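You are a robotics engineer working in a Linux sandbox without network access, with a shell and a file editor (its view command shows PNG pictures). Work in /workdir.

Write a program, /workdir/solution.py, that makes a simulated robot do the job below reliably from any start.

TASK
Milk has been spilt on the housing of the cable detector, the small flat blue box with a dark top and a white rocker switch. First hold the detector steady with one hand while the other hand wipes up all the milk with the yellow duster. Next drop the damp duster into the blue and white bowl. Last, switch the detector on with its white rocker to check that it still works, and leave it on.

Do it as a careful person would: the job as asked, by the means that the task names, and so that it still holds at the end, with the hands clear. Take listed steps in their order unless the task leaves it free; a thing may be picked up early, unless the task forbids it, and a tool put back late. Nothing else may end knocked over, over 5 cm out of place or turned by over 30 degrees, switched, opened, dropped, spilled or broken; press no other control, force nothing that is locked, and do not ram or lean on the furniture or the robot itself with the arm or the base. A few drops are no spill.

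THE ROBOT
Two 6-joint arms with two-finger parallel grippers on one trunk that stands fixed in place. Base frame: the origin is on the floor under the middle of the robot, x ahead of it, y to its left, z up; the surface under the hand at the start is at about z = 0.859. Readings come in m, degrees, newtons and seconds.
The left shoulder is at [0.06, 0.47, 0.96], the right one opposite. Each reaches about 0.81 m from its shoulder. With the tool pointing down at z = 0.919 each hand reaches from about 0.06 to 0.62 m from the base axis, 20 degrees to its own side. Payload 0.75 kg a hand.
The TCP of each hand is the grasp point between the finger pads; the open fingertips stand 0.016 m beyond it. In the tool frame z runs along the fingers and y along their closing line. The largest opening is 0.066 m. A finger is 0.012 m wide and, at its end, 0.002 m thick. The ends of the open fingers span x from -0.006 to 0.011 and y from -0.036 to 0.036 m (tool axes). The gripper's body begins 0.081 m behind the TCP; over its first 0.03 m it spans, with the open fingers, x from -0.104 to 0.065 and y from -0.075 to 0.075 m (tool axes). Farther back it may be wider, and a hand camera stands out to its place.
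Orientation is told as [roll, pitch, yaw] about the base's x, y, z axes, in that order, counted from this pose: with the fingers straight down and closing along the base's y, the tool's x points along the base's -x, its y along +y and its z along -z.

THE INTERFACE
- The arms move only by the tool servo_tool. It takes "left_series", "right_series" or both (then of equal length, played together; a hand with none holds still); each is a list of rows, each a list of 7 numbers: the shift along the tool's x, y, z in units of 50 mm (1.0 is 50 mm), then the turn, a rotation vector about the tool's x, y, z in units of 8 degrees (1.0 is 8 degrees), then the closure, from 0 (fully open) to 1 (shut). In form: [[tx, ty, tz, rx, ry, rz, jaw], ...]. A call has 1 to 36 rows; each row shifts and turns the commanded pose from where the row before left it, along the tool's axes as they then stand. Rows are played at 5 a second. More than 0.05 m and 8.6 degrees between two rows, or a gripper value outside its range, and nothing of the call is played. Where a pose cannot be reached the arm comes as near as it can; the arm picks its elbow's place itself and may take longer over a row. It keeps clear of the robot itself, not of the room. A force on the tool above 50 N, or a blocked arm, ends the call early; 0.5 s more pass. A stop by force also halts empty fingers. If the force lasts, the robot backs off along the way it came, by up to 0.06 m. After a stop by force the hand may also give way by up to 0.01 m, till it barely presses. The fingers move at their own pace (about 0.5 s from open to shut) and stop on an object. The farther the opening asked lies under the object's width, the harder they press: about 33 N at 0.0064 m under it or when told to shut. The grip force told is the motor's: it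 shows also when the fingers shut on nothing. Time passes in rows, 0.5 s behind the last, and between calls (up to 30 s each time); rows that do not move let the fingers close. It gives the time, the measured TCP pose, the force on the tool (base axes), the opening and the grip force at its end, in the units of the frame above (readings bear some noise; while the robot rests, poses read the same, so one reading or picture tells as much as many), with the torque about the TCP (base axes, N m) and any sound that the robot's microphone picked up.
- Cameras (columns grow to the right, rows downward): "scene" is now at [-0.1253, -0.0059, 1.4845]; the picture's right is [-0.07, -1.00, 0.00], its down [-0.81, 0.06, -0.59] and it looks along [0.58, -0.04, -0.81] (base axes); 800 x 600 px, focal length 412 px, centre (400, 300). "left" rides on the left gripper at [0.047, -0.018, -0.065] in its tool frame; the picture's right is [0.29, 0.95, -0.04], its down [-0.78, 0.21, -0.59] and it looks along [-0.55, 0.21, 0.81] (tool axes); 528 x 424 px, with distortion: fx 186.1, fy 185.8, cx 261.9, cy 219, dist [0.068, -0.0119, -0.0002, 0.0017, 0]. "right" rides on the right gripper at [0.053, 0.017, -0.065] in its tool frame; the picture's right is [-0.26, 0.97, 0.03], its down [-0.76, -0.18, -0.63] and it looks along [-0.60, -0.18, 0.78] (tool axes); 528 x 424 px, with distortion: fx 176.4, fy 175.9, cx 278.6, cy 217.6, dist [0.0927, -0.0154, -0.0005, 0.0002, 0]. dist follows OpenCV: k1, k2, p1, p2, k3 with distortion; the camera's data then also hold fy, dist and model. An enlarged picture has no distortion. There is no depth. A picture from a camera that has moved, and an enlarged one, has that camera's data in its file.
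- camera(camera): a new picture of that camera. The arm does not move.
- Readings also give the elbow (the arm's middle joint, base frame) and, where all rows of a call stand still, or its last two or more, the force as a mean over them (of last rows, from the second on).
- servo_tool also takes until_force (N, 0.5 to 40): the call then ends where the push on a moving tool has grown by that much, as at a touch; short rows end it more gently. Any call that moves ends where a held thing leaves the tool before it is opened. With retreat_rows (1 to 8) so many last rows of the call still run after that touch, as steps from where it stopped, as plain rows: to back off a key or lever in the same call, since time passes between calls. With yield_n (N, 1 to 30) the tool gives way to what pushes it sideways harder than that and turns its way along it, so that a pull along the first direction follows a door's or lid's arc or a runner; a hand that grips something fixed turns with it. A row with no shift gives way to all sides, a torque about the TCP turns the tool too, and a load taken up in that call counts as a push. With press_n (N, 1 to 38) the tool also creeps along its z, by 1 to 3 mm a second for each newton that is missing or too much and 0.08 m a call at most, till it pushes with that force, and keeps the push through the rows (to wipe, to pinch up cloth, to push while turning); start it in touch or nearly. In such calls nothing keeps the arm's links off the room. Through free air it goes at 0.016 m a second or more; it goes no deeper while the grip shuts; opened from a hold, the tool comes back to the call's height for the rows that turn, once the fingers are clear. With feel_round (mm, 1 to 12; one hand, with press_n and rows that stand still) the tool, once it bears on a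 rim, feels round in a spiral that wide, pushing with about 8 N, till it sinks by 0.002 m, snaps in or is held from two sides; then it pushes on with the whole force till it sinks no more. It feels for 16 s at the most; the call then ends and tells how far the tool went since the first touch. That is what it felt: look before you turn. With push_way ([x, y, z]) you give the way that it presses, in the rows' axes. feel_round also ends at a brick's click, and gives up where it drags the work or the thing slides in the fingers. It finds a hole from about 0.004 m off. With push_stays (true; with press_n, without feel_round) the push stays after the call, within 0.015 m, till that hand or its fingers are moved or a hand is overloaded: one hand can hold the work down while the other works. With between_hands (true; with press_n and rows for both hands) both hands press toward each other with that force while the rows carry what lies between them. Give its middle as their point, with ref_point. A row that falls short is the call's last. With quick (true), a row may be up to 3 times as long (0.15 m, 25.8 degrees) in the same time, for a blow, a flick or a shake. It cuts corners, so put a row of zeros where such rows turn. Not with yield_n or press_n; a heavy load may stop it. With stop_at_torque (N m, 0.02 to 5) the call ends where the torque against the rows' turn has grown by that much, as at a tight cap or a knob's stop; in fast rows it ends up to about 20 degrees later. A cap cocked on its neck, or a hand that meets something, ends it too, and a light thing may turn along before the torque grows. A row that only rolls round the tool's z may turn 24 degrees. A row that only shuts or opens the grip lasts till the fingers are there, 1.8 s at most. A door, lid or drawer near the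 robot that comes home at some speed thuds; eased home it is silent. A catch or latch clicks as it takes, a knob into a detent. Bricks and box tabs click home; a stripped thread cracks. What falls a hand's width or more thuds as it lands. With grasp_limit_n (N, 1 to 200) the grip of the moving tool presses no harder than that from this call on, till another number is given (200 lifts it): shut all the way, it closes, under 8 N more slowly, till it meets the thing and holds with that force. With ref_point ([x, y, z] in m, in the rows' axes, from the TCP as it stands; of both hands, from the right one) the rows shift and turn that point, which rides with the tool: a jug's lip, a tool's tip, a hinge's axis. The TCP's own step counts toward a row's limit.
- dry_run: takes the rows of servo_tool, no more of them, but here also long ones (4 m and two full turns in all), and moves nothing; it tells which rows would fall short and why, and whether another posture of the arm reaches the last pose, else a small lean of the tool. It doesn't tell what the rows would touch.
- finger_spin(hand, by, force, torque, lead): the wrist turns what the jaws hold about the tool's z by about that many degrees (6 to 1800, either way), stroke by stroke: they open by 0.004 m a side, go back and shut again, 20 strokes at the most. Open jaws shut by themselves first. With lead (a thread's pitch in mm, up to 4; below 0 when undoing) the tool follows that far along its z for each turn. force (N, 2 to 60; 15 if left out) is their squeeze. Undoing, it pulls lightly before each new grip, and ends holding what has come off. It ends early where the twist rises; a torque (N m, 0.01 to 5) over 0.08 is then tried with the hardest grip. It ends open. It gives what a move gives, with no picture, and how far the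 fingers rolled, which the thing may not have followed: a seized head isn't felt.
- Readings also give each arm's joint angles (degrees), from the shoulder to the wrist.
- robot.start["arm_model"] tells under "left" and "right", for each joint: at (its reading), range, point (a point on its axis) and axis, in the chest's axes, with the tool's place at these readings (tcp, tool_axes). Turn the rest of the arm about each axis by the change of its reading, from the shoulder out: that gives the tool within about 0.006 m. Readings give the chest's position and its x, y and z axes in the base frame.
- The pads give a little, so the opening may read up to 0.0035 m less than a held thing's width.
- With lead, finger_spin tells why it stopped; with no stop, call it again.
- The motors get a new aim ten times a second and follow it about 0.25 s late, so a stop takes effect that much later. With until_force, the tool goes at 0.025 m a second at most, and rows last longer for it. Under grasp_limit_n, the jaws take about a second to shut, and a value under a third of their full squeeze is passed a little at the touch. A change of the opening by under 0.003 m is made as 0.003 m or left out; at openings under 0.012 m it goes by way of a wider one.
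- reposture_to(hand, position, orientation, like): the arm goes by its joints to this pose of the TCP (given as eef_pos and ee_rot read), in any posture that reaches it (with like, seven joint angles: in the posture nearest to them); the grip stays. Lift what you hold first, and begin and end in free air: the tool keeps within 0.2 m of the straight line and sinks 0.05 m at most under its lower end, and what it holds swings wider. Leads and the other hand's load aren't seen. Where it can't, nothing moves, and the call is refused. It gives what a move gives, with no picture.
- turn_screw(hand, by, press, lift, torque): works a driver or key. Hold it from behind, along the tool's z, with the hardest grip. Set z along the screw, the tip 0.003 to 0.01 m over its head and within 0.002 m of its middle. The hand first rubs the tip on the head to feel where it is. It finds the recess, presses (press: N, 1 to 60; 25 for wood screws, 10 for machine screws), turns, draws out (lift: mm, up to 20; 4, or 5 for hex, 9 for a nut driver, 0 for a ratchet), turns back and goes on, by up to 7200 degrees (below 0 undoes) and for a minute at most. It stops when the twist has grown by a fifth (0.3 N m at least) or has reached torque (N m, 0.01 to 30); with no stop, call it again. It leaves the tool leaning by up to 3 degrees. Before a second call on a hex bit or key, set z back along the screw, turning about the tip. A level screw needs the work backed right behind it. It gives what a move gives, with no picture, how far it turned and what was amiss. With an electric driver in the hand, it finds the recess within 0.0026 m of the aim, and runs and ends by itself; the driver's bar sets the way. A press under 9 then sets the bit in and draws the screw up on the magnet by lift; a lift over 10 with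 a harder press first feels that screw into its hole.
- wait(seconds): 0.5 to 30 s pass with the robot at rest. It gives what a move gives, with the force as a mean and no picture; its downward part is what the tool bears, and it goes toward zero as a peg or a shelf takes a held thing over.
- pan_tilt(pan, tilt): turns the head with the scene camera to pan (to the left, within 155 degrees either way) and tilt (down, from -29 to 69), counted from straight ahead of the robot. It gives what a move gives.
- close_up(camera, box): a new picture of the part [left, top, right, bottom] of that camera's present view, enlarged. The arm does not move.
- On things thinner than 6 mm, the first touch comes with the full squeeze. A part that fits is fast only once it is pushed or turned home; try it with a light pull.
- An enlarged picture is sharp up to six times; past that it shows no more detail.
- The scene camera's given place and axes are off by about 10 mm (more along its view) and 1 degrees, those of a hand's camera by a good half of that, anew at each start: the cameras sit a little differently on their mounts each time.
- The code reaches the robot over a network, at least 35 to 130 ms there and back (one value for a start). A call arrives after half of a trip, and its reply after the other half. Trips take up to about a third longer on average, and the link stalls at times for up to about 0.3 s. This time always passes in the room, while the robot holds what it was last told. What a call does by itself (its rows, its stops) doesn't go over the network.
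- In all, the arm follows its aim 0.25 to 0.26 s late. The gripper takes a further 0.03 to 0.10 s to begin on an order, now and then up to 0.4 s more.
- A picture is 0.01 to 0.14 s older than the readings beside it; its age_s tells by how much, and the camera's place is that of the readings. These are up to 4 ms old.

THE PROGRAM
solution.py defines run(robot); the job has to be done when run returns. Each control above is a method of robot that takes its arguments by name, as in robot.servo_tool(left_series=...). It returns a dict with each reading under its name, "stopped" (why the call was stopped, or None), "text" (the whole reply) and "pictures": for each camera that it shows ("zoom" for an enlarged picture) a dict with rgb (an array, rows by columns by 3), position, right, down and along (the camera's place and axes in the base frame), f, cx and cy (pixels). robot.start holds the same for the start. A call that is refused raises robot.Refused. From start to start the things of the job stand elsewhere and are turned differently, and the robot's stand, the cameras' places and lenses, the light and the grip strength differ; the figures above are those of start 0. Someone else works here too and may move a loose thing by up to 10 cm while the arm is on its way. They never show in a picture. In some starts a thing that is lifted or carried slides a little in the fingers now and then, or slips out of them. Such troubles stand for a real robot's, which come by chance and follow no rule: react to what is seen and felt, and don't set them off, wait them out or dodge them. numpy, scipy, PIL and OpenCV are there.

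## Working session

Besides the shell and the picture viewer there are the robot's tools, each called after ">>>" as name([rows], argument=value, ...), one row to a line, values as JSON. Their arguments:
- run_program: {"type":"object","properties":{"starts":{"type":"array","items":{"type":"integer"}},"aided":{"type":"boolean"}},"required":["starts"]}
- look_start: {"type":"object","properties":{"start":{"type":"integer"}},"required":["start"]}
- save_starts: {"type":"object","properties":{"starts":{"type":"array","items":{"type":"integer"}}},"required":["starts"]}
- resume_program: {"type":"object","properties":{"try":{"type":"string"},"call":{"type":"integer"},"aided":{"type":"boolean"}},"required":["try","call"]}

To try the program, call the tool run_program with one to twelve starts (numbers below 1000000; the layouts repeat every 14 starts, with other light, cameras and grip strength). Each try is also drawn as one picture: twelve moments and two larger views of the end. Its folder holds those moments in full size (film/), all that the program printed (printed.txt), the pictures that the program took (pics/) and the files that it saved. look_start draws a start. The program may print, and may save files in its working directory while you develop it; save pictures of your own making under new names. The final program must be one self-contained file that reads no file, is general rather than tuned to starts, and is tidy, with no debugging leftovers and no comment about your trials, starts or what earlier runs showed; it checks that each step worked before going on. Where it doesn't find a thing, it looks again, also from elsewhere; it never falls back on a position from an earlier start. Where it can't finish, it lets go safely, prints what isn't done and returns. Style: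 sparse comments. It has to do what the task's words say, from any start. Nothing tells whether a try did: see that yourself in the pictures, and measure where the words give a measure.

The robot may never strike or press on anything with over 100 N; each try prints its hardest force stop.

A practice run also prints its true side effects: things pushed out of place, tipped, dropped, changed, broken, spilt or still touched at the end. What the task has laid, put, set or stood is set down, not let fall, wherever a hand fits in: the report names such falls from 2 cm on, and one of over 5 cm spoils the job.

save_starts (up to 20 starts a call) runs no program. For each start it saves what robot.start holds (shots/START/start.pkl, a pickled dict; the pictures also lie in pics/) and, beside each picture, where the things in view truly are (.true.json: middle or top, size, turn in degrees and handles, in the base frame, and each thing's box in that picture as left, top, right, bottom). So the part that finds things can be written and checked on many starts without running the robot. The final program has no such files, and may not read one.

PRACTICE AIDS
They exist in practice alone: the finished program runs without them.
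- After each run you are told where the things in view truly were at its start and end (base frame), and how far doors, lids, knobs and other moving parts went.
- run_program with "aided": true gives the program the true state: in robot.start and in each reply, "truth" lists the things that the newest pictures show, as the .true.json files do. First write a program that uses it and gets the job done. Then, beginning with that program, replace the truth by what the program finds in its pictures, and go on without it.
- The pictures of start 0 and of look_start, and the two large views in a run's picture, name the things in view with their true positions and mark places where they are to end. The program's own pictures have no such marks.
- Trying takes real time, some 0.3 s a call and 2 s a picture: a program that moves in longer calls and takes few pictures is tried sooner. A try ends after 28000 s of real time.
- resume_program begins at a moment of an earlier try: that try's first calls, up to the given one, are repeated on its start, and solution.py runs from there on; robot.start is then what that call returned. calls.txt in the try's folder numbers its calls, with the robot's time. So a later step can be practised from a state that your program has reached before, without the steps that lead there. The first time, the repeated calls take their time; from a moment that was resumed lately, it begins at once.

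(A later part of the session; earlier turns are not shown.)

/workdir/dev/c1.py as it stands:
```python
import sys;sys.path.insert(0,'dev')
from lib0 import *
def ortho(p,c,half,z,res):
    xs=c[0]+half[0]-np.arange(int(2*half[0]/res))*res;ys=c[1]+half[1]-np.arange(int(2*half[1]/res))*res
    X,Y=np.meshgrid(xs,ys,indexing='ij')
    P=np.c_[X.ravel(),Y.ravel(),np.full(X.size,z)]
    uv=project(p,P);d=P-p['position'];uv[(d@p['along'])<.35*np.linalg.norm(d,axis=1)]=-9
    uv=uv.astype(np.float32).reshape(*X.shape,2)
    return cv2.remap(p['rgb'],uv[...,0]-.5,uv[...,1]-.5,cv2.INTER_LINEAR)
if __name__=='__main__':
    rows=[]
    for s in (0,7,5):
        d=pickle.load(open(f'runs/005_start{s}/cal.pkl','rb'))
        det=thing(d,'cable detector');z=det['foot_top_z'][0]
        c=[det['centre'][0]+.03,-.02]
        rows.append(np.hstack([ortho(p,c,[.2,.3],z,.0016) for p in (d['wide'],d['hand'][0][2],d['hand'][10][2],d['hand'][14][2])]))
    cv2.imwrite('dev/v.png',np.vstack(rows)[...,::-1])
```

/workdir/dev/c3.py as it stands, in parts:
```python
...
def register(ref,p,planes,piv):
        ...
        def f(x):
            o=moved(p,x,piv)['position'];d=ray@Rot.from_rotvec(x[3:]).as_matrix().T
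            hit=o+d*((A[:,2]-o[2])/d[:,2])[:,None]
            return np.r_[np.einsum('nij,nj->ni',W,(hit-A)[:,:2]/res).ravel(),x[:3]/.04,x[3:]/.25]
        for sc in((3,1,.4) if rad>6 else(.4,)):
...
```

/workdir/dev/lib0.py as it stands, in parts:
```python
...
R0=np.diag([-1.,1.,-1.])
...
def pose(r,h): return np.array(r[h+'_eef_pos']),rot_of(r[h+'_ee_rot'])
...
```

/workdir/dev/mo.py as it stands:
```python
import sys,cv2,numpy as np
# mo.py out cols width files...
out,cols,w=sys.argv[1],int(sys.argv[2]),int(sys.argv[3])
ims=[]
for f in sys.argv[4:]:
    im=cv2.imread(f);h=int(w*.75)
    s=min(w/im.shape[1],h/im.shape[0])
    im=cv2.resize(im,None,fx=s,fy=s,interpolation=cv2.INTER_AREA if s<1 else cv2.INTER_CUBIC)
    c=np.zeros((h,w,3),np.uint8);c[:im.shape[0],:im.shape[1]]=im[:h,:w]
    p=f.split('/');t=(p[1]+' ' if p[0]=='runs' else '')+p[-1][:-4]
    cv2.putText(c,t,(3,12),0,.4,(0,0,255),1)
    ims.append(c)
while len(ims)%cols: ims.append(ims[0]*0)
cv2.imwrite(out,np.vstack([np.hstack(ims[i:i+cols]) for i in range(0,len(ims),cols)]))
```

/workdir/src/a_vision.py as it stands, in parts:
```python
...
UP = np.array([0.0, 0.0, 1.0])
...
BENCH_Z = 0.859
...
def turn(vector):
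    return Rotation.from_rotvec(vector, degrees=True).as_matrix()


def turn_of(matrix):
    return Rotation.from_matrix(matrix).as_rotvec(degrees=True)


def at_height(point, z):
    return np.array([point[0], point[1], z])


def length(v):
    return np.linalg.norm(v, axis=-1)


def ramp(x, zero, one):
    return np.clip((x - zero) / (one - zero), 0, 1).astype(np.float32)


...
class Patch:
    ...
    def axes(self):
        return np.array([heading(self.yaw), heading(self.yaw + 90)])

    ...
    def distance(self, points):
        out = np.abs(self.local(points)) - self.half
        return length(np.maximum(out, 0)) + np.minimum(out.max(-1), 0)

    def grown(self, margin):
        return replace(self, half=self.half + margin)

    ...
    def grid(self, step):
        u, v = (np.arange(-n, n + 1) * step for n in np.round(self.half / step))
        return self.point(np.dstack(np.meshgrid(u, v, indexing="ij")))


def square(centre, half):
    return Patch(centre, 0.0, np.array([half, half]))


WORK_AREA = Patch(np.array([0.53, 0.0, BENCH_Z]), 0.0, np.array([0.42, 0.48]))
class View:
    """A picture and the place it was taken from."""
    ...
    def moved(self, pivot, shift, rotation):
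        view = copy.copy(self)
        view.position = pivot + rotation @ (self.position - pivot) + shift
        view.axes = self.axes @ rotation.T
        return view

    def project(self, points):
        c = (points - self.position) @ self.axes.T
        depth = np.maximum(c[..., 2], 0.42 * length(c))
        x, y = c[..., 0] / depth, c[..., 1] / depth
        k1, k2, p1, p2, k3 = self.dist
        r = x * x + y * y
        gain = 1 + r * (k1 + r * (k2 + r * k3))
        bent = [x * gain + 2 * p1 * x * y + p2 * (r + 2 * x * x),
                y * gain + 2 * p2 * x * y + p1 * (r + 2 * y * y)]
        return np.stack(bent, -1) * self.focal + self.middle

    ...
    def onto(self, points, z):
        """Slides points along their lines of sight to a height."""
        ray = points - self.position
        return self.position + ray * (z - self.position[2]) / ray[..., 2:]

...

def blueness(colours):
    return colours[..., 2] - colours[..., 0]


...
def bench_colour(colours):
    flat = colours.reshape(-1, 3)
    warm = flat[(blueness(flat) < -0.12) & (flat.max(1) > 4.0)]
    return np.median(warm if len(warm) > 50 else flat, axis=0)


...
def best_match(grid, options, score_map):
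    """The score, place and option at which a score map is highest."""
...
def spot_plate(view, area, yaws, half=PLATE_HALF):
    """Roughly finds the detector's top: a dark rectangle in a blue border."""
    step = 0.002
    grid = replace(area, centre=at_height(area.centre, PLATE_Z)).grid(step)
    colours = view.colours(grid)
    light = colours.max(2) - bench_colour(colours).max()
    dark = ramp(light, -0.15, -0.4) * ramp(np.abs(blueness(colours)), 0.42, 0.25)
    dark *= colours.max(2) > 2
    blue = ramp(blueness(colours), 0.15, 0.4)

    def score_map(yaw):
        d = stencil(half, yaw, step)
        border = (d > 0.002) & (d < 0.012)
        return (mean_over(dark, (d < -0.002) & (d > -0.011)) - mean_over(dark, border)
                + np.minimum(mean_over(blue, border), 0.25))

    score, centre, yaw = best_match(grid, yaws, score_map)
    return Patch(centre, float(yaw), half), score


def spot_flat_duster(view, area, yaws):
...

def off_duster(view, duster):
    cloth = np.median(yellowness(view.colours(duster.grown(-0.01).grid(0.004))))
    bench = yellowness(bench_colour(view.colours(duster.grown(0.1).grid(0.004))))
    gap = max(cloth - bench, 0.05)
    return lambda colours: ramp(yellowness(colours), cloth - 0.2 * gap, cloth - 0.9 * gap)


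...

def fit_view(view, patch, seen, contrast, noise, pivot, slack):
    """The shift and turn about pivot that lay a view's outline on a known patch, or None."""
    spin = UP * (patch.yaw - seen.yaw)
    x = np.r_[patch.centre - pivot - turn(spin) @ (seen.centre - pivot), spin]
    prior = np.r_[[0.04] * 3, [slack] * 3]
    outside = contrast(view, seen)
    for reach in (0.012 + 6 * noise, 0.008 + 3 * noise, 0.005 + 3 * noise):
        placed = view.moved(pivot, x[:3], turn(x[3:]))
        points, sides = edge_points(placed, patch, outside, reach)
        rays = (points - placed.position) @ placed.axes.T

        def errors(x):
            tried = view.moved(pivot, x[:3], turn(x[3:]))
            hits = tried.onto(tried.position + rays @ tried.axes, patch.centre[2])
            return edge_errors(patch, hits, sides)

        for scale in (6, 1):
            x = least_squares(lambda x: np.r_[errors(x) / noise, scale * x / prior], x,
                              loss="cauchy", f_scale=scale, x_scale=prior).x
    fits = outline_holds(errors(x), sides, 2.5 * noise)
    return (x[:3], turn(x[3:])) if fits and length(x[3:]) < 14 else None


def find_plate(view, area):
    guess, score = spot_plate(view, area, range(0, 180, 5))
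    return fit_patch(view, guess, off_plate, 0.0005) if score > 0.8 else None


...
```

```bash
cd /workdir && ls runs/007_start14/pics runs/008_start0/pics runs/007_start14 && python3 dev/mo.py dev/v.png 3 500 $(ls runs/007_start14/pics/*.png | grep -v /000_) runs/007_start14/film/$(ls runs/007_start14/film | sed -n 8p) && python3 dev/mo.py dev/v2.png 4 400 $(ls runs/005_start7/pics/*.png | sed -n '4,6p;7,9p;15,17p;21p;27,28p')
```

```text
runs/007_start14:
calls.txt
film
film.png
pics
printed.txt
solution.py

runs/007_start14/pics:
013_right.json
013_right.png
014_scene.json
014_scene.png
019_zoom.json
019_zoom.png
023_zoom.json
023_zoom.png
029_zoom.json
029_zoom.png
033_zoom.json
033_zoom.png
039_zoom.json
039_zoom.png
043_zoom.json
043_zoom.png

runs/008_start0/pics:
000_left.json
000_left.png
000_right.json
000_right.png
000_scene.json
000_scene.png
001_scene.json
001_scene.png
007_zoom.json
007_zoom.png
008_scene.json
008_scene.png
014_zoom.json
014_zoom.png
015_scene.json
015_scene.png
021_zoom.json
021_zoom.png
022_scene.json
022_scene.png
028_zoom.json
028_zoom.png
030_zoom.json
030_zoom.png
```

View /workdir/dev/v.png

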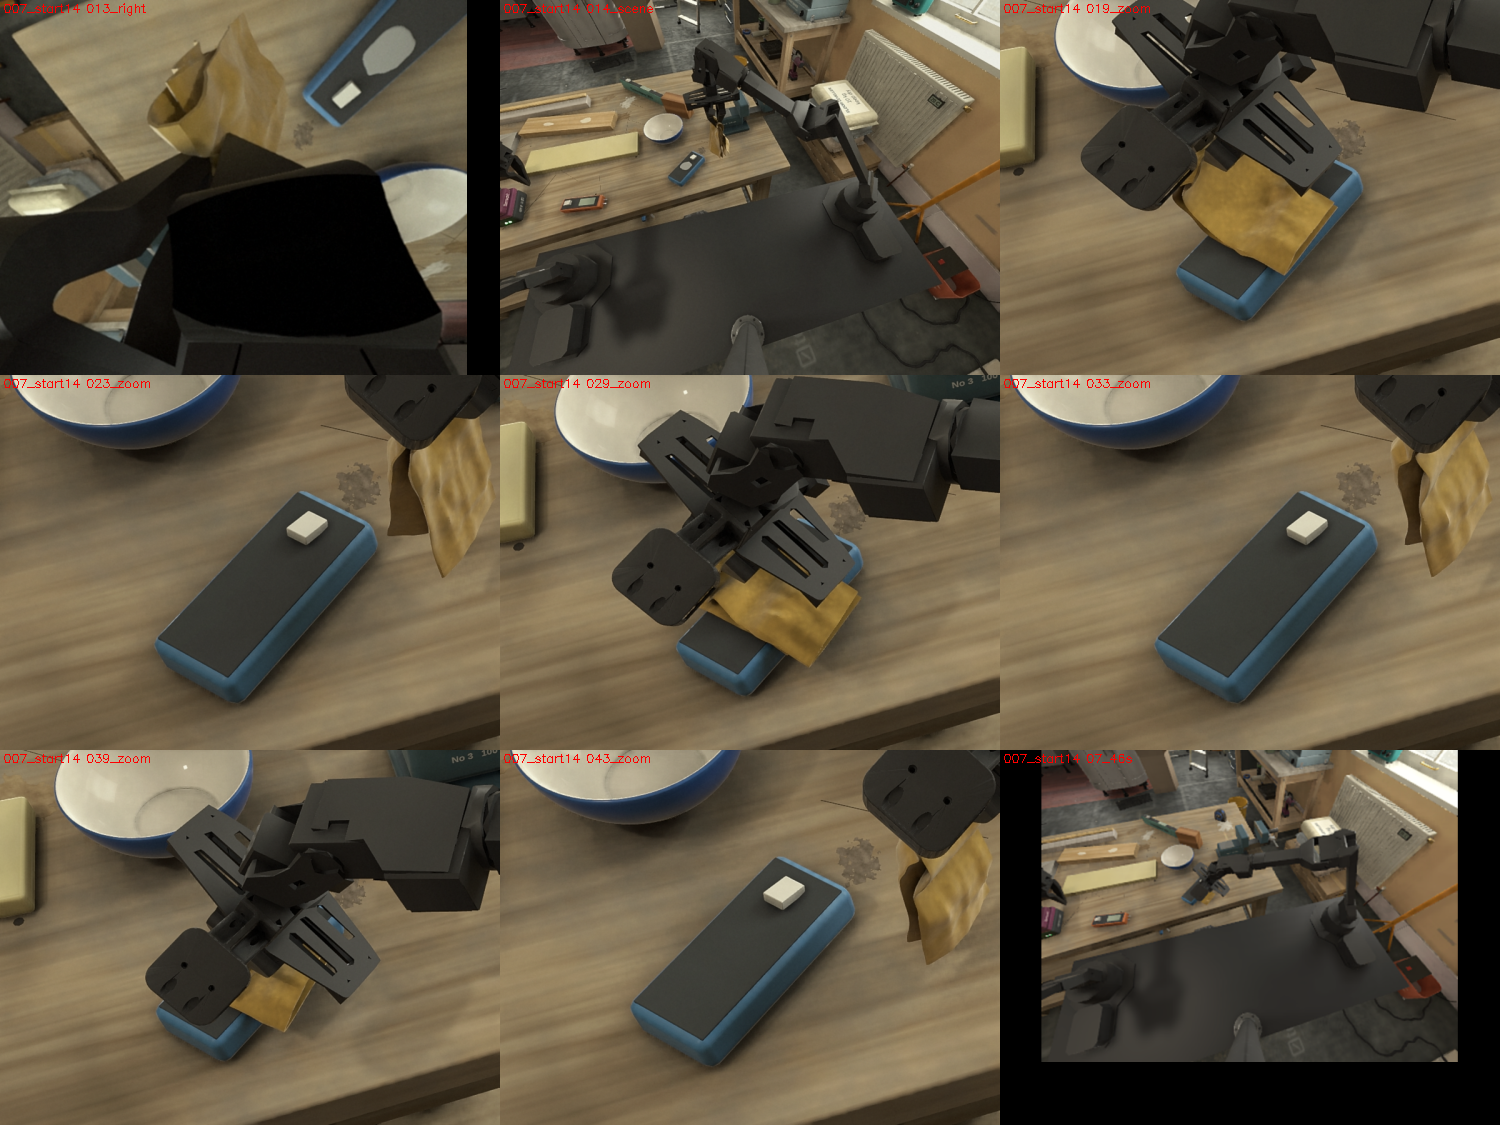

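View /workdir/dev/v2.png

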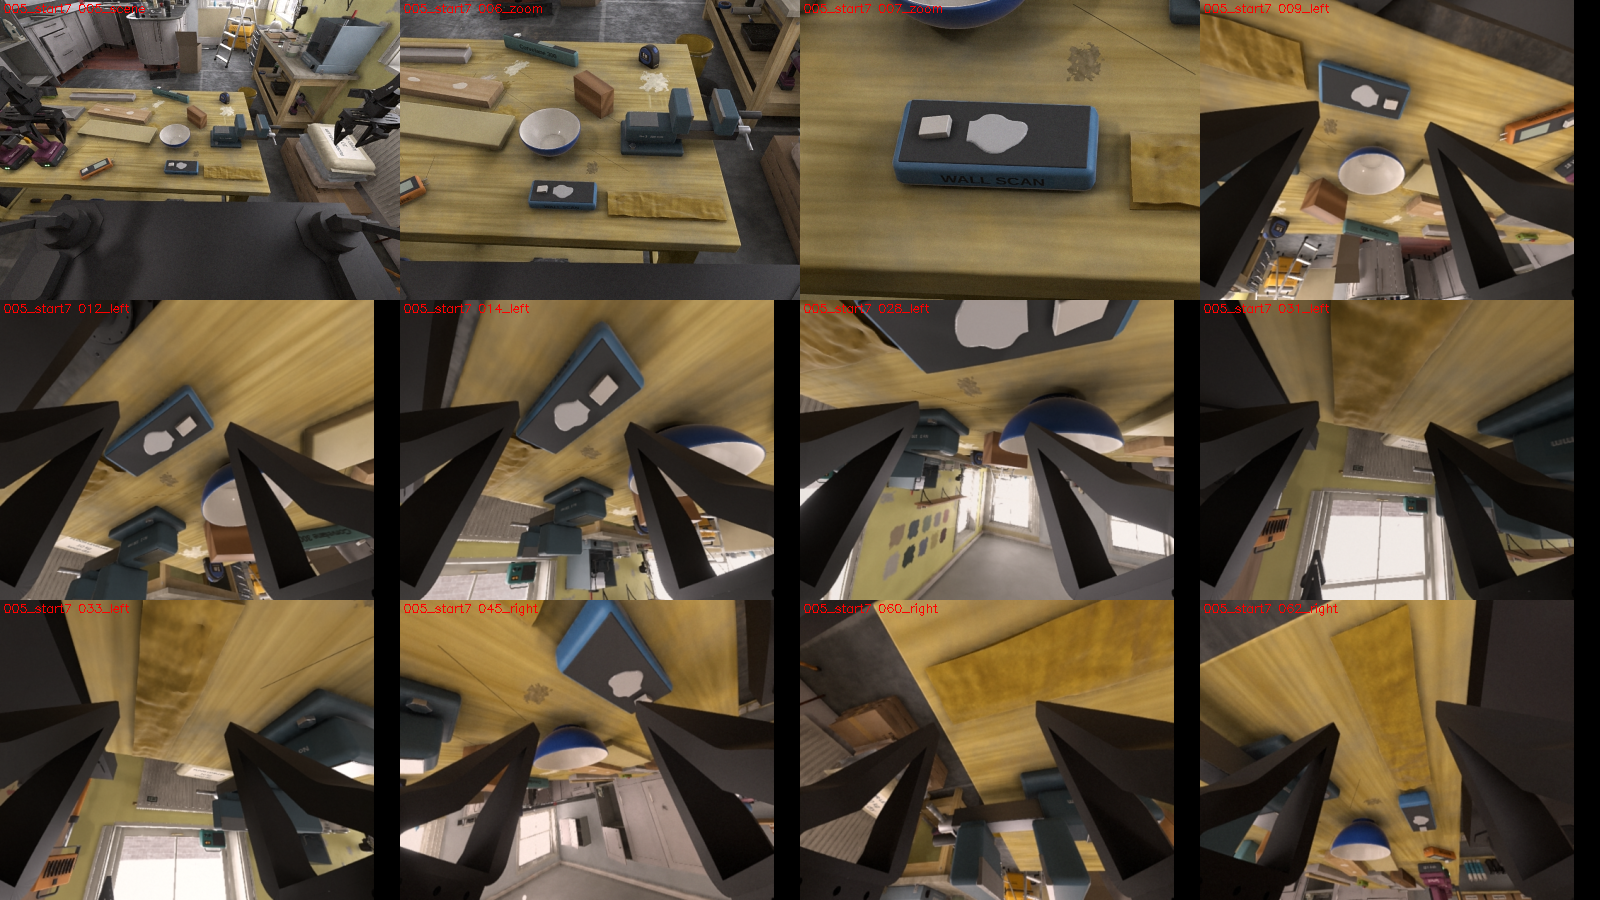

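```bash
cd /workdir && cat dev/c4.py dev/c5.py | head -60; python3 - <<'E'
import sys;sys.path.insert(0,'dev')
from lib0 import *
np.set_printoptions(precision=1,suppress=True,linewidth=200)
for s in (0,7,5):
    for i,(h,r,x,n,sd) in enumerate(pickle.load(open(f'dev/reg{s}.pkl','rb'))):
        t,R=pose(r,h)
        print(s,i,h[0],n,x[:3]*1000,np.degrees(R.T@x[3:]),np.array(r[h+'_joint angles'])[[0,1,3,4,5,6]].astype(int) if s==0 else '')
E
```

```text
import sys,json;sys.path.insert(0,'dev')
from c1 import *
out=[]
for s in range(80):
    d=pickle.load(open(f'shots/{s}/start.pkl','rb'));d['truth']=json.load(open(f'shots/{s}/pics/000_scene.true.json'))
    du=thing(d,'yellow duster');c=np.array(du['centre'])
    im=ortho(d['pictures']['scene'],c+[0,.08,0],[.1,.27],c[2],.002)
    g=np.log(im+4.);ch=np.dstack([g[...,0]-g[...,1],g[...,1]-g[...,2],g[...,1]])
    a=np.median(ch[44:56,140:210].reshape(-1,3),0);b=np.median(ch[2:16,110:210].reshape(-1,3),0)
    out.append((np.hypot(*((a-b)[:2]*[2,1])),s,a,b,im))
out.sort(key=lambda o:o[0])
np.set_printoptions(precision=2,suppress=True)
for o in out[:10]: print(round(o[0],2),o[1],o[2],o[3])
A=np.array([o[2] for o in out]);B=np.array([o[3] for o in out]);print(A.min(0),A.max(0),B.min(0),B.max(0),(A-B).min(0),(A-B).max(0))
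cv2.imwrite('dev/v.png',cv2.resize(np.vstack([np.hstack([o[4] for o in out[i:i+4]]) for i in (0,4)])[...,::-1],None,fx=1.3,fy=1.3))
import sys,json;sys.path.insert(0,'dev')
from lib0 import *
ims=[]
for s in (0,7,5):
  d=pickle.load(open(f'runs/005_start{s}/cal.pkl','rb'))
  row=[]
  for h in('left','right'):
    L=[x for x in d['hand'] if x[0]==h]
    im=np.max([x[2]['rgb'] for x in L[:3]],0);_,r,p=L[0];t,R=pose(r,h)
    for sg in(-1,1):
        uv=project(p,t+np.array([[.011,sg*.034,.016],[-.006,sg*.034,.016],[.011,sg*.04,-.005]])@R.T)
        o=uv[0].astype(int)-30
        c=cv2.resize(im[o[1]:o[1]+60,o[0]:o[0]+60],None,fx=3,fy=3,interpolation=cv2.INTER_CUBIC)
        for q,col in zip(uv,((255,0,0),(0,255,0),(0,0,255))): cv2.circle(c,tuple(((q-o)*3).astype(int)),2,col,-1)
        row.append(c)
  ims.append(np.hstack(row))
A=np.vstack(ims)[...,::-1]
S=[(.002,0,.008,.009),(0,.008,-.015,.015),(0,-.008,-.015,.015),(0,.02,-.045,.024),(0,-.02,-.045,.024)]+[(.005,y,-.095,.032) for y in(-.055,-.02,.02,.055)]+[(.047,-.018,-.065,.018),(-.082,0,-.108,.034),(-.045,0,-.135,.022),(0,0,-.14,.038),(0,0,-.19,.042)]
p=json.load(open('runs/002_start0/pics/030_zoom.json'));p={k:np.array(v) for k,v in p.items()}
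im=cv2.imread('runs/002_start0/pics/030_zoom.png');im=(255*(im/255.)**.6).astype(np.uint8);t=np.array([0.2598,0.1293,1.1375])+[.011,0,0];R=rot_of([-.7,.9,-92])
for x,y,z,r in S:
    P=t+R@[x,y,z];cv2.circle(im,tuple(project(p,P)[0].astype(int)),int(p['f']*r/((P-p['position'])@p['along'])),(0,255,0),1)
cv2.imwrite('dev/v.png',np.hstack([A,im[:540,130:780]]))
0 0 l 765 [3.  1.9 1.7] [0.7 0.6 2.7] [56 18 62  0 99 56]
0 1 l 726 [ 2.6 -3.7  0.3] [1.  0.2 2.3] [51 11 89  0 80  1]
0 2 l 432 [ 3.1 -4.6  0.1] [0.6 0.  2.2] [ 49   8  98   3  59 -11]
0 3 l 442 [ 4.2 -3.1  5. ] [1.  0.1 2. ] [ 48   8 102  10  39 -17]
0 4 l 213 [ 4.  -2.3  5.7] [0.4 0.3 1.9] [ 47   8 116  40  14 -49]
0 5 l 474 [6.7 2.1 1.1] [0.8 0.2 2.1] [ 48   8 103  10  38  41]
0 6 l 199 [-2.1 -7.2 -3.5] [-0.5  0.1  2.8] [ 48   8 103   9  38 -77]
0 7 l 121 [ 3.  -3.6 10.2] [1.1 1.1 0.5] [ 38  13 101  44  49 -82]
0 8 l 303 [8.1 0.6 0.6] [-0.2 -0.2  2.3] [ 58   7 110 -36  30  54]
0 9 l 193 [ 1.3 -5.2  3.7] [ 1.2 -0.2  2.4] [ 59  51  37  17  59 -30]
0 10 l 207 [ 3.4 -5.2 -6.3] [ 0.2 -1.8  4.2] [ 56  39  53  13  67 -32]
0 11 r 619 [1.9 0.3 0.8] [-0.5 -1.   0.5] [ 63  44  13   0 121  63]
0 12 r 570 [ 3.5  3.7 -3.1] [ 0.2 -1.4 -0.1] [58 22 71  0 87  8]
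0 13 r 404 [1.8 4.4 2.3] [-0.2 -1.  -0.2] [57 18 83  0 65 -3]
0 14 r 408 [1.2 6.5 4.2] [ 0.2 -0.9 -0.1] [56 18 87  2 43 -4]
0 15 r 155 [1.1 8.7 4.3] [ 0.4 -0.7 -0.4] [ 56  17 103   9  15 -12]
0 16 r 388 [-4.8  7.7  3.5] [ 0.5 -0.3 -0. ] [ 56  17  88   2  42 -64]
0 17 r 393 [ 5.7  2.3 -0.4] [-0.8 -1.  -0.4] [56 17 88  3 43 54]
0 18 r 330 [-2.7  7.3  4.8] [ 0.4 -0.2 -0.1] [ 47  20  89  40  48 -69]
0 19 r 400 [3.  5.6 4.4] [-0.3 -1.1  0.1] [ 65  17  93 -34  39  56]
0 20 r 192 [  9.1  -7.  -10.8] [-1.5 -2.7 -0.5] [ 36   2 105   0  72  35]
0 21 r 372 [ 0.1  6.7 -1.6] [ 0.7 -0.3  0.2] [ 35   2 105   0  72 -54]
0 22 r 94 [-0.3  1.6 -2.7] [-0.5 -3.4  0.9] [  35    2  105    0   72 -134]
7 0 l 446 [ 7.4 -1.1  4.6] [-2.8 -2.7 -2.1] 
7 1 l 571 [9.2 1.  5.5] [-3.1  0.5 -0.3] 
7 2 l 436 [ 7.  -0.8  4.1] [-2.3  1.   0.8] 
7 3 l 379 [ 3.5 -3.   4.9] [-0.9  1.2  1.5] 
7 4 l 239 [-1.9 -4.8  3.2] [0.7 0.9 2.2] 
7 5 l 419 [4.7 0.5 2.7] [-1.2 -0.2  1.5] 
7 6 l 380 [-0.6 -4.9  4.1] [0.1 1.6 1.5] 
7 7 l 271 [-1.4 -2.3  0.4] [1.1 2.4 1.2] 
7 8 l 167 [ 6.9 -9.6  3.4] [-1.2 -1.8  2. ] 
7 9 l 131 [  0.8 -11.1  -5.9] [-2.6  2.1  1.6] 
7 10 l 199 [ 3.4 -8.9 -5.9] [-3.1  2.   1. ] 
7 11 r 630 [-4.1 -5.5  9. ] [-0.4  3.1  5. ] 
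7 12 r 467 [ -5.9 -10.2   3.5] [-3.   1.   6.1] 
7 13 r 360 [ -5.3 -10.    4. ] [-2.5  0.8  7.5] 
7 14 r 404 [-1.4 -9.9  1.5] [-1.3  0.6  8.2] 
7 15 r 41 [ 9.5 -0.1 -4.9] [-0.1 -0.5  5.4] 
7 16 r 331 [  1.9 -11.4   2.9] [-1.  -0.7  8.5] 
7 17 r 370 [-0.9 -5.8  2.2] [-0.3  1.6  8.2] 
7 18 r 329 [ 1.3 -8.2  7.1] [-0.5 -1.6  8.2] 
7 19 r 351 [  0.5 -10.7  -2.5] [0.4 1.8 8.3] 
7 20 r 226 [-6.4 -8.9 -1.6] [-1.8  2.   7. ] 
7 21 r 493 [ -7.6 -10.7   2. ] [-2.2 -1.7  7.2] 
7 22 r 48 [-3.5 -2.  13. ] [-0.2 -0.4  6.1] 
5 0 l 526 [ -8.3 -12.4   8.8] [ 2.1  1.  -1.6] 
5 1 l 541 [-10.3  -5.9  12.8] [ 2.4 -1.1 -2.3] 
5 2 l 400 [-8.1 -3.5  9.7] [ 0.4 -1.2 -3.4] 
5 3 l 98 [-10.1  -0.3  13.5] [-2.1  0.6 -1.4] 
5 4 l 88 [-3.1  6.8  9.1] [-3.4  1.2 -2.9] 
5 5 l 364 [-2.2 -1.1  9.4] [ 1.6 -1.8 -2.9] 
5 6 l 241 [-4.2  5.1  6.4] [-2.2  0.5 -3. ] 
5 7 l 72 [ 3.4  7.4 16.7] [ 1.6  2.3 -0.2] 
5 8 l 329 [-7.5  1.8  2.5] [ 0.1 -0.5 -3.3] 
5 9 l 176 [1.6 3.  3.4] [-0.7 -3.2 -0. ] 
5 10 l 108 [ -5.6 -13.3  -1.2] [-4.7  1.7 -3.3] 
5 11 r 565 [-2.9 -7.  -0.5] [ 0.  -1.1 -2.2] 
5 12 r 600 [-0.7 -6.4  2. ] [ 1.3 -0.5 -1.7] 
5 13 r 422 [ 0.5 -9.7 -0.9] [ 1.  -0.6 -2.6] 
5 14 r 424 [-2.4 -8.8  0.3] [ 0.5  0.1 -2.4] 
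5 15 r 261 [-2.4 -7.6  0.3] [ 0.1  0.2 -2.6] 
5 16 r 417 [ 1.6 -7.2  2. ] [ 0.7  0.2 -2. ] 
5 17 r 497 [-3.  -4.7 -2.5] [ 0.1 -0.7 -2.8] 
5 18 r 357 [ 0.9 -8.4 -0.2] [ 0.2  0.3 -2. ] 
5 19 r 439 [-4.  -3.8 -1.9] [ 0.6 -0.9 -2.3] 
5 20 r 183 [ 2.3 -2.6 -9.5] [ 0.2 -3.2 -2.5] 
5 21 r 411 [ 1.6 -9.4  6.8] [ 0.6  0.5 -1.6] 
5 22 r 114 [19.   6.9  7.8] [-2.8 -4.6 -2.5] 
```

```bash
cd /workdir && python3 - <<'E'
import pickle,numpy as np
d=pickle.load(open('shots/0/start.pkl','rb'))
print([k for k in d])
print(d['arm_model']['left'])
print(d['arm_model']['right'])
for s in (1,2,33):
    d=pickle.load(open(f'shots/{s}/start.pkl','rb'));print(d['chest position'],d['chest axes'],d['left_eef_pos'],d['right_eef_pos'],d['left_ee_rot'],d['right_ee_rot'])
E
cat runs/007_start14/printed.txt | cut -c1-260 | tail -12; head -12 runs/008_start0/calls.txt | cut -c1-200
```

```text
['stopped', 'text', 'time', 'left_eef_pos', 'left_ee_rot', 'left_ft_force', 'left_wrist_torque', 'left_gripper_width', 'left_finger_force', 'left_joint angles', 'left_elbow', 'right_eef_pos', 'right_ee_rot', 'right_ft_force', 'right_wrist_torque', 'right_gripper_width', 'right_finger_force', 'right_joint angles', 'right_elbow', 'chest position', 'chest axes', 'head pan, tilt', 'pictures', 'arm_model']
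{'at': [59.58, 9.98, 0.0, 61.2, 0.11, 109.4, 59.52], 'range': [[-175.0, 175.0], [-104.0, 70.0], [0.0, 0.0], [2.0, 178.0], [-175.0, 175.0], [-105.0, 126.0], [-175.0, 175.0]], 'point': [[0.06, 0.47, -0.048], [0.06, 0.47, 0.0], [0.06, 0.47, 0.0], [0.116, 0.3746, 0.2851], [0.2119, 0.2113, 0.3496], [0.2598, 0.1297, 0.3819], [0.2591, 0.1305, 0.2772]], 'axis': [[0.0, 0.0, -1.0], [0.8623, 0.5063, 0.0], [0.0, 0.0, 0.0], [0.8623, 0.5063, 0.0], [-0.4793, 0.8162, -0.3225], [0.8626, 0.5058, -0.0018], [0.0067, -0.0078, 0.9999]], 'slides': [False, False, False, False, False, False, False], 'tcp': [0.2585, 0.1313, 0.1822], 'tool_axes': [[-1.0, 0.0008, 0.0059], [0.0009, 1.0, 0.0078], [-0.0059, 0.0078, -1.0]]}
{'at': [60.23, 17.83, 0.0, 54.41, 0.02, 108.67, 60.17], 'range': [[-175.0, 175.0], [-104.0, 70.0], [0.0, 0.0], [2.0, 178.0], [-175.0, 175.0], [-105.0, 126.0], [-175.0, 175.0]], 'point': [[0.06, -0.47, -0.0481], [0.06, -0.47, 0.0], [0.06, -0.47, 0.0], [0.1337, -0.3411, 0.2674], [0.2283, -0.1757, 0.3284], [0.2756, -0.0931, 0.3589], [0.2747, -0.0945, 0.2542]], 'axis': [[0.0, 0.0, 1.0], [-0.868, 0.4965, 0.0], [0.0, 0.0, 0.0], [-0.868, 0.4965, 0.0], [0.4728, 0.8266, 0.3052], [-0.8681, 0.4964, 0.0003], [-0.008, -0.0135, -0.9999]], 'slides': [False, False, False, False, False, False, False], 'tcp': [0.2741, -0.0958, 0.1592], 'tool_axes': [[-1.0, -0.0003, 0.0073], [-0.0004, 0.9999, -0.0135], [-0.0073, -0.0135, -0.9999]]}
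[-0.0, -0.0001, 0.96] [[1.0, 0.0, 0.0], [0.0, 1.0, 0.0], [0.0, 0.0, 1.0]] [0.2921, 0.2008, 1.126] [0.3005, -0.4697, 1.1579] [0.3, 0.4, -0.1] [0.0, 0.4, 0.1]
[0.0001, -0.0001, 0.9599] [[1.0, 0.0, 0.0], [0.0, 1.0, 0.0], [0.0, 0.0, 1.0]] [0.2912, 0.2032, 1.1307] [0.2806, -0.075, 1.1291] [0.6, 0.4, 0.0] [-0.8, 0.4, 0.0]
[0.0001, 0.0001, 0.96] [[1.0, 0.0, 0.0], [0.0, 1.0, 0.0], [0.0, 0.0, 1.0]] [0.3393, 0.2943, 1.1145] [0.3005, -0.4702, 1.1576] [0.2, 0.5, -0.1] [0.0, 0.4, -0.3]
drag r [0.3859, 0.1148, 0.9529] [-31.4, -5.1, 136.0] F [-17.0, -29.1, -6.4] w 0.0032 16.0 
drag r [0.3857, 0.1134, 1.0111] [-31.4, -5.1, 136.0] F [-6.1, -10.7, -2.4] w 0.0032 15.6 
[0.364, 0.093, 0.874] 135.0 ['yellow duster', 'cable detector', 'cereal bowl', 'cable detector switch', 'moisture meter switch', 'moisture meter', 'pipe press', 'pipe press battery', 'vice jaw', 'painted skirting length', 'oak block', 'brad nailer', 'brad nail
drag2 r [0.385, 0.1144, 0.9137] [-31.5, -5.1, 136.3] F [-13.7, -27.2, -3.1] w 0.0032 15.3 
[0.364, 0.093, 0.874] 135.0 ['yellow duster', 'cable detector', 'cereal bowl', 'cable detector switch', 'moisture meter switch', 'moisture meter', 'pipe press', 'pipe press battery', 'vice jaw', 'painted skirting length', 'oak block', 'brad nailer', 'brad nail
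press r [0.3691, 0.1023, 0.9091] [-33.8, -5.6, 136.8] F [-11.4, -19.1, 8.2] w 0.003 15.5 
up r [0.3694, 0.098, 0.9898] [-30.1, -4.6, 136.2] F [-7.6, -14.4, -8.5] w 0.003 15.4 
[0.377, 0.107, 0.874] 134.0 ['yellow duster', 'cable detector', 'cereal bowl', 'cable detector switch', 'moisture meter switch', 'moisture meter', 'pipe press', 'pipe press battery', 'vice jaw', 'painted skirting length', 'oak block', 'brad nailer', 'brad nail
1 0.1 s camera
2 2.3 s servo_tool
3 3.9 s servo_tool
4 7.5 s servo_tool
5 9.3 s servo_tool
6 9.4 s close_up
7 9.5 s camera
8 10.8 s servo_tool
9 12.4 s servo_tool
10 16.6 s servo_tool
11 18.4 s servo_tool
12 18.5 s close_up
```

```bash
cd /workdir && cp src/a_vision.py dev/a_vision_old.py && cat > src/b_register.py <<'E'


def bench_likeness(colours, bench):
    """Near 1 on bare wood, shaded or not, and on the duster."""
    return (ramp(blueness(colours) / blueness(bench), 0.35, 0.6)
            * ramp(colours.max(-1) - bench.max(), -0.85, -0.65))


def texture(colours, mask, coarse):
    weight = mask.astype(np.float32)[..., None].repeat(3, 2)
    fine, broad = (cv2.GaussianBlur(colours * weight, (0, 0), sigma)
                   / (cv2.GaussianBlur(weight, (0, 0), sigma) + 1e-4) for sigma in (1, coarse))
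    return (fine - broad) * weight


def rough_alignment(view, scene, area, pivot):
    """The level shift and turn that best lay a view on the scene picture."""
    step, reach = 0.004, 18

    def features(view, patch):
        colours = view.colours(patch.grid(step), 1.5)
        return np.tanh(4 * texture(colours, ndi.binary_erosion(is_seen(colours), iterations=2), 8))

    fixed = features(scene, area.grown(reach * step))
    _, shift, yaw = best_match(
        square(np.zeros(3), reach * step).grid(step), range(-12, 13, 3),
        lambda yaw: cv2.matchTemplate(fixed, features(view.moved(pivot, 0, turn(UP * yaw)), area),
                                      cv2.TM_CCORR_NORMED))
    return np.r_[shift, UP * yaw]


def texture_matches(view, scene, grid, usable, reach):
    """Yields a point of the grid, where the scene has it in cells, and the weight of that."""
    half = 9
    fixed, loose = (v.colours(grid) for v in (scene, view))
    masks = [ndi.binary_erosion(is_seen(c) & usable(grid, c), iterations=2) for c in (fixed, loose)]
    fixed, loose = texture(fixed, masks[0], 5), texture(loose, masks[1], 5)
    good = ndi.uniform_filter((masks[0] & masks[1]).astype(float), 2 * half + 1) > 0.8
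    wide = half + reach
    for i, j in itertools.product(*(range(wide, n - wide, 7) for n in good.shape)):
        if not good[i, j]:
            continue
        score = cv2.matchTemplate(fixed[i - wide:i + wide + 1, j - wide:j + wide + 1],
                                  loose[i - half:i + half + 1, j - half:j + half + 1],
                                  cv2.TM_CCOEFF_NORMED)
        u, v = np.unravel_index(score.argmax(), score.shape)
        if score[u, v] < 0.55 or min(u, v) == 0 or max(u, v) == 2 * reach:
            continue
        peak = score[u - 1:u + 2, v - 1:v + 2].astype(float)
        slope = np.array([peak[2, 1] - peak[0, 1], peak[1, 2] - peak[1, 0]]) / 2
        skew = (peak[0, 2] + peak[2, 0] - peak[0, 0] - peak[2, 2]) / 4
        sharpness, ways = np.linalg.eigh([[peak[:, 1] @ [-1, 2, -1], skew],
                                          [skew, peak[1] @ [-1, 2, -1]]])
        if sharpness[0] > 0:
            offset = np.clip(ways @ (slope @ ways / sharpness), -1, 1) + [u - reach, v - reach]
            yield grid[i, j], offset, (ways * np.sqrt(sharpness / (1.05 - peak[1, 1]))).T


def register(view, scene, surfaces, pivot):
    """The shift and turn about pivot that lay a hand's view on the scene picture, or None."""
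    x = rough_alignment(view, scene, surfaces[0][0], pivot)
    slack = np.array([0.03, 0.03, 0.015, 5, 5, 5])
    for step, reach, scales in ((0.002, 9, (3, 1, 0.5)), (0.0015, 5, (0.5,)), (0.001, 4, (0.4,))):
        placed = view.moved(pivot, x[:3], turn(x[3:]))
        found = [match for area, usable in surfaces
                 for match in texture_matches(placed, scene, area.grid(step), usable, reach)]
        if len(found) < 12:
            return None
        points, offsets, weights = map(np.array, zip(*found))
        rays = (points - placed.position) @ placed.axes.T

        def errors(x):
            tried = view.moved(pivot, x[:3], turn(x[3:]))
            hits = tried.onto(tried.position + rays @ tried.axes, points[:, 2:])
            return np.einsum("nij,nj->ni", weights, (hits - points)[:, :2] / step - offsets)

        for scale in np.repeat(scales, 4):
            trust = (1 + (length(errors(x))[:, None] / scale) ** 2) ** -0.5
            x = least_squares(lambda x: np.r_[(trust * errors(x)).ravel(), x / slack], x,
                              x_scale=slack).x
    agreeing = (length(errors(x)) < 0.7).sum()
    register.last = (agreeing, len(found))  #dev
    return (x[:3], turn(x[3:])) if agreeing > max(50, 0.4 * len(found)) else None
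E
python3 - <<'E'
import re
s=open('/workdir/src/a_vision.py').read()
# drop the parts that were unreliable
def cut(s,name):
    return re.sub(r'def %s\(.*?\n\n\n(?=def |class |@)'%name,'',s,count=1,flags=re.S)
for n in('off_duster','fit_view'): s=cut(s,n)
s=s.replace('''    def project(self, points):''','''    def blank(self, corners):
        """Blacks out a convex body."""
        self.rgb = self.rgb.copy()
        outline = cv2.convexHull(self.project(corners).astype(np.int32))
        cv2.fillConvexPoly(self.rgb, outline, (0, 0, 0))
        cv2.polylines(self.rgb, [outline], True, (0, 0, 0), 24)

    def project(self, points):''')
s=s.replace('''def blueness(colours):''','''def is_seen(colours):
    return colours.max(-1) > 2


def blueness(colours):''')
s=s.replace("dark *= colours.max(2) > 2","dark *= is_seen(colours)")
open('/workdir/src/a_vision.py','w').write(s)
E
cat > dev/load.py <<'E'
import sys,glob,pickle,json,time
sys.path.insert(0,'dev')
from lib0 import thing,pose,rot_of
_src=''.join(open(f).read() for f in sorted(glob.glob('src/[a-y]_*.py')))
open('dev/_all.py','w').write(_src)
from _all import *
np.set_printoptions(precision=1,suppress=True,linewidth=200)
E
cat > dev/t4.py <<'E'
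from load import *
FINGER=np.array([[.006,.0335,.016],[-.006,.0335,.016],[.024,.0335,-.06],[-.024,.0335,-.06],[.012,.075,-.06]])
def fk(model,q):
    T=np.eye(3);p=np.zeros(3)
    for at,pt,ax,v in zip(model['at'],model['point'],model['axis'],q):
        Q=turn(np.array(ax)*(v-at));p=p+T@(pt-Q@pt);T=T@Q
    return p+T@model['tcp'],T@np.array(model['tool_axes']).T
ims=[];ALL={}
for s in (0,7,5):
    d=pickle.load(open(f'runs/005_start{s}/cal.pkl','rb'))
    scene=View(d['wide']);g,_=spot_plate(scene,WORK_AREA,range(0,180,5));plate=find_plate(View(d['det']),square(g.centre,.12))
    du,_=spot_flat_duster(scene,WORK_AREA,range(0,180,2))
    out=[]
    for i,(h,r,p) in enumerate(d['hand']):
        t,R=pose(r,h);v=View(p)
        for sg in(1,-1): v.blank(t+(FINGER*[1,sg,1])@R.T)
        if i in(2,20): ims.append(v.rgb//2+p['rgb']//2)
        c=at_height(t+R[:,2]*.1,BENCH_Z)
        S=[(square(c,.19),lambda g,c:(bench_likeness(c,bench_colour(c))>.5)&(du.distance(g)>.004)),
           (square(plate.centre,.1),lambda g,c:plate.distance(g)<.008),
           (square(du.centre,.16),lambda g,c:(bench_likeness(c,bench_colour(c))>.5)&(du.distance(g)<.012))]
        t0=time.time();x=register(v,scene,S,t)
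        out.append((i,h,r,x,register.last,time.time()-t0))
    ALL[s]=out
    for h in('left','right'):
        L=[o for o in out if o[1]==h and o[3] is not None];m=d['start']['arm_model'][h]
        def res(y,o):
            q=np.array(o[2][h+'_joint angles']);p0,R0=fk(m,q);p1,R1=fk(m,q+np.insert(y[:6],2,0))
            return np.r_[(o[3][0]-(p1+R1@y[6:9]/1000-p0))*1000-y[12:15],turn_of((R1@turn(y[9:12])).T@o[3][1]@R0)]
        y=least_squares(lambda y:np.r_[np.concatenate([res(y,o)/[2,2,2,.6,.6,.6] for o in L]),y/[1,1,1,3,3,3,5,5,5,1,1,1,30,30,10]],np.zeros(15),loss='soft_l1').x
        print(s,h,y)
        for o in out:
            if o[1]==h: print('  ',o[0],*o[4],*((res(y,o),turn_of(pose(o[2],h)[1].T@o[3][1]@pose(o[2],h)[1])) if o[3] else ['FAIL']),round(o[5],1))
pickle.dump(ALL,open('dev/regall.pkl','wb'))
cv2.imwrite('dev/v.png',np.vstack([np.hstack(ims[i::2]) for i in(0,1)])[...,::-1])
E
python3 dev/t4.py
```

```text
0 left [-0.7  0.7 -0.2  0.4 -0.2 -2.9 -6.4  2.5  4.   0.2 -0.1  0.2  1.  -2.8  6.4]
   0 539 981 [-1.6 -1.1  1.1 -0.1 -0.2 -0.1] [0.1 0.2 2.4] 1.7
   1 672 792 [ 0.2  0.2  1.5  0.4  0.1 -0. ] [1.  0.3 2.3] 1.3
   2 51 130 FAIL 1.1
   3 540 680 [ 0.3  1.5  1.9  0.7  0.1 -0.2] [0.8 0.3 1.9] 1.2
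   4 421 531 [ 0.5  1.5  0.4  0.8 -0.1 -0.1] [0.6 0.  2. ] 1.2
   5 424 746 [ 0.7 -0.3  0.7 -0.1 -0.1 -0.1] [-0.1 -0.2  2. ] 1.5
   6 363 649 [-1.  -0.3 -1.2 -0.1  0.9 -0. ] [0.3 1.  2.1] 2.4
   7 304 608 [-1.   0.   2.9 -0.1  0.8 -0.2] [-0.2  0.6  1.9] 1.7
   8 519 763 [ 2.4  1.7 -1.9 -0.  -0.3 -0.2] [-0.1  0.1  2.1] 2.0
   9 287 428 [ 0.4 -1.5 -4.7 -0.4 -0.5  1.2] [-0.2 -0.5  3.4] 1.1
   10 313 602 [-0.6 -1.5 -4.  -0.8 -0.2  0.7] [-0.4 -0.3  3. ] 1.4
0 right [ 0.3 -0.1 -0.3 -0.5 -0.6  0.4 -6.  -0.4  5.3 -0.  -0.2  0.   5.5 -5.8  0.2]
   11 507 907 [-0.1  0.2  2.2 -0.3  0.2 -0.4] [-1.1 -0.9  0. ] 1.8
   12 482 750 [-0.  -0.3 -1.4 -0.  -0.5 -0.2] [ 0.3 -1.8 -0.1] 1.6
   13 523 764 [-0.3 -0.2  1.5 -0.5  0.1 -0.1] [-0.1 -1.1 -0.3] 1.2
   14 563 768 [-0.4  0.2  0.7 -0.2  0.3  0.1] [ 0.1 -0.9 -0.1] 2.1
   15 422 607 [-0.3  0.9 -0.1 -0.2  0.4  0.3] [-0.1 -0.8 -0.1] 1.4
   16 469 609 [-0.6  1.5  1.  -0.4  0.3  0.3] [ 0.5 -0.2  0. ] 1.2
   17 477 796 [-0.4  1.4 -0.4  0.2 -0.   0. ] [-0.6 -1.  -0.3] 2.0
   18 92 171 [  0.4 -39.5   0.9   0.6   0.7  -0.5] [ 1.3  0.4 -0.9] 1.8
   19 344 524 [ 0.5  1.9 -2.4  0.8 -0.2  0. ] [ 0.1 -1.3 -0.1] 1.5
   20 224 312 [ 1.3 -1.5 -2.5  0.2 -0.3  0.4] [ 0.  -1.6  0.3] 1.2
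   21 215 413 [ 1.4 -2.7 -5.7  0.7 -1.  -0.3] [ 1.9 -1.4 -0.4] 1.6
   22 228 266 [-1.2  0.3  2.4 -0.4 -0.4  0.3] [0.  0.5 0.2] 1.1
7 left [ 0.9  0.9 -0.2 -3.2 -0.1  1.6 -3.3  2.8  0.6 -0.1  0.3 -0.2 10.6  3.2  2.5]
   0 505 815 [ 0.1 -1.7  5.4 -0.6  0.2 -0.5] [-2.6 -2.1 -1.8] 1.4
   1 547 656 [-0.1  2.7  3.   0.2  0.1 -0.1] [-3.1  0.5 -0.3] 1.5
   2 473 608 [-0.2  2.7  1.5  0.4  0.1 -0. ] [-2.3  1.1  0.8] 1.7
   3 401 543 [-0.4  0.9  1.2  0.4  0.2 -0.2] [-1.2  1.3  1.4] 1.7
   4 77 177 [ 5.5 36.7 -4.5  3.4 -1.7  1.6] [ 3.4 -0.5  3.7] 2.1
   5 446 570 [ 1.1  0.5  1.6  0.2  0.4 -0.2] [-1.3 -0.2  1.4] 1.3
   6 355 609 [-2.2 -2.  -3.8 -0.6  0.9 -0.1] [-0.8  2.9  1.5] 2.2
   7 61 198 FAIL 2.9
   8 410 546 [ 0.6  0.   0.3  0.1 -0.1 -0.5] [-0.4 -1.   1.4] 1.7
   9 284 415 [-0.4 -8.1 -5.5 -0.6 -0.9  1.2] [-2.2  1.1  2.2] 1.7
   10 349 560 [-1.1 -5.5 -3.3 -0.7 -0.1  0.2] [-2.8  2.   0.8] 1.3
7 right [-1.5 -0.2  0.   2.9  0.4  4.5  4.4  2.4  5.1  0.1  0.2  0.3  7.8 -3.7  0.9]
   11 455 837 [ 0.   0.3  5.6 -0.2  0.4 -0.1] [-0.8  3.   4.7] 2.7
   12 446 736 [ 0.5 -0.5  1.9 -0.4 -0.  -0.2] [-3.1  1.2  6.2] 1.9
   13 387 604 [ 0.1 -0.4  2.2 -0.5  0.3 -0. ] [-2.7  0.9  7.4] 1.8
   14 507 623 [-0.5  0.2  0.1 -0.1  0.1  0.1] [-1.3  0.6  8.3] 2.0
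   15 43 85 FAIL 1.3
   16 192 285 [-0.3  1.8 -0.7  0.3 -0.1  0. ] [-0.6 -0.7  8.2] 1.2
   17 427 620 [-0.1  0.5 -1.5 -0.   0.1  0. ] [-0.2  1.5  8.2] 1.2
   18 122 191 [  1.1   3.5 -10.8   1.5  -0.3  -2.3] [ 1.3 -1.8  5.7] 1.0
   19 421 575 [-1.   2.9 -1.3  0.7 -0.   0.3] [1.2 2.  8.5] 1.3
   20 318 447 [ 1.2 -5.2 -4.3  0.1 -0.5  0.2] [-1.5  1.9  7.4] 1.5
   21 333 488 [-0.1 -2.6  0.5 -0.1  0.1  0.3] [-2.2 -1.3  7.5] 2.4
   22 225 269 [-0.6 -1.9  2.  -0.2 -0.1  0.2] [ 1.1 -2.4  7.4] 2.0
5 left [-1.5  0.3  0.1  3.2 -2.4 -0.2  6.9 -4.6 -5.9 -1.1  0.6  0.   5.8 13.9  8.7]
   0 489 886 [-2.2  0.9 -0.3 -0.1 -1.  -0.4] [ 2.4  0.6 -1.3] 2.1
   1 523 707 [-0.6 -2.5  4.3  0.5  0.9 -0.3] [ 2.3 -1.  -2.2] 1.2
   2 371 558 [-0.8 -2.9  2.2  0.2  1.2 -0.3] [ 0.6 -1.1 -3.3] 1.1
   3 64 200 FAIL 1.3
   4 47 125 FAIL 1.2
   5 116 326 FAIL 1.3
   6 92 207 [ -0.5   7.  -20.8  -2.1  -4.    5.2] [-5.9 -4.5  1.6] 1.3
   7 56 127 [ 6.3 -0.3 -3.  -3.4  3.5 -7.3] [ -7.3   1.4 -10.6] 1.2
   8 480 872 [ 1.8  2.   2.3 -0.1 -0.1  0.3] [ 0.4 -0.1 -3.5] 1.6
   9 312 474 [ 0.  -0.7 -0.6  0.8 -0.3  1.7] [-0.1 -3.1 -0.5] 1.0
   10 29 74 FAIL 1.0
5 right [ 1.  -0.6 -0.1 -0.6 -0.  -1.1  3.9 -1.9 -2.   0.6 -0.3 -0.1 19.2 10.  -2.2]
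   11 422 798 [ 0.  -0.7 -0.6 -0.3 -0.3 -0.3] [-0.  -1.3 -2.2] 1.5
   12 395 709 [-0.4 -0.4 -1.1  0.3 -0.4  0.1] [ 1.5 -1.4 -2.1] 1.4
   13 408 696 [-0.2 -1.4  0.5  0.   0.2 -0.2] [ 1.  -0.7 -2.6] 1.4
   14 523 755 [-0.3 -2.1  0.9 -0.3  0.7 -0.2] [ 0.3 -0.2 -2.6] 1.1
   15 349 572 [-0.5 -0.6  2.7  0.1  1.  -0.2] [ 0.2  0.2 -2.7] 1.1
   16 399 582 [-0.8 -0.2  1.6 -0.5  1.   0.5] [ 0.6  0.4 -2. ] 1.1
   17 520 816 [ 1.3 -0.3 -0.1 -0.1 -0.1 -0.3] [-0.  -0.6 -2.7] 1.3
   18 33 59 FAIL 0.9
   19 583 866 [-0.3  1.5  0.9  0.5  0.5 -0.1] [ 0.4 -0.7 -2.3] 1.5
   20 143 231 [-0.7  3.8  0.3  0.1 -0.5  0.6] [ 0.9 -1.7 -1.7] 1.2
   21 200 320 [ 0.2  0.8 -5.3  0.8 -0.9 -0.2] [ 2.2 -1.  -2.6] 1.2
   22 85 141 [ 3.   1.2 -5.3 -0.1 -1.5  0.5] [ 0.5 -1.  -1.8] 1.7
```

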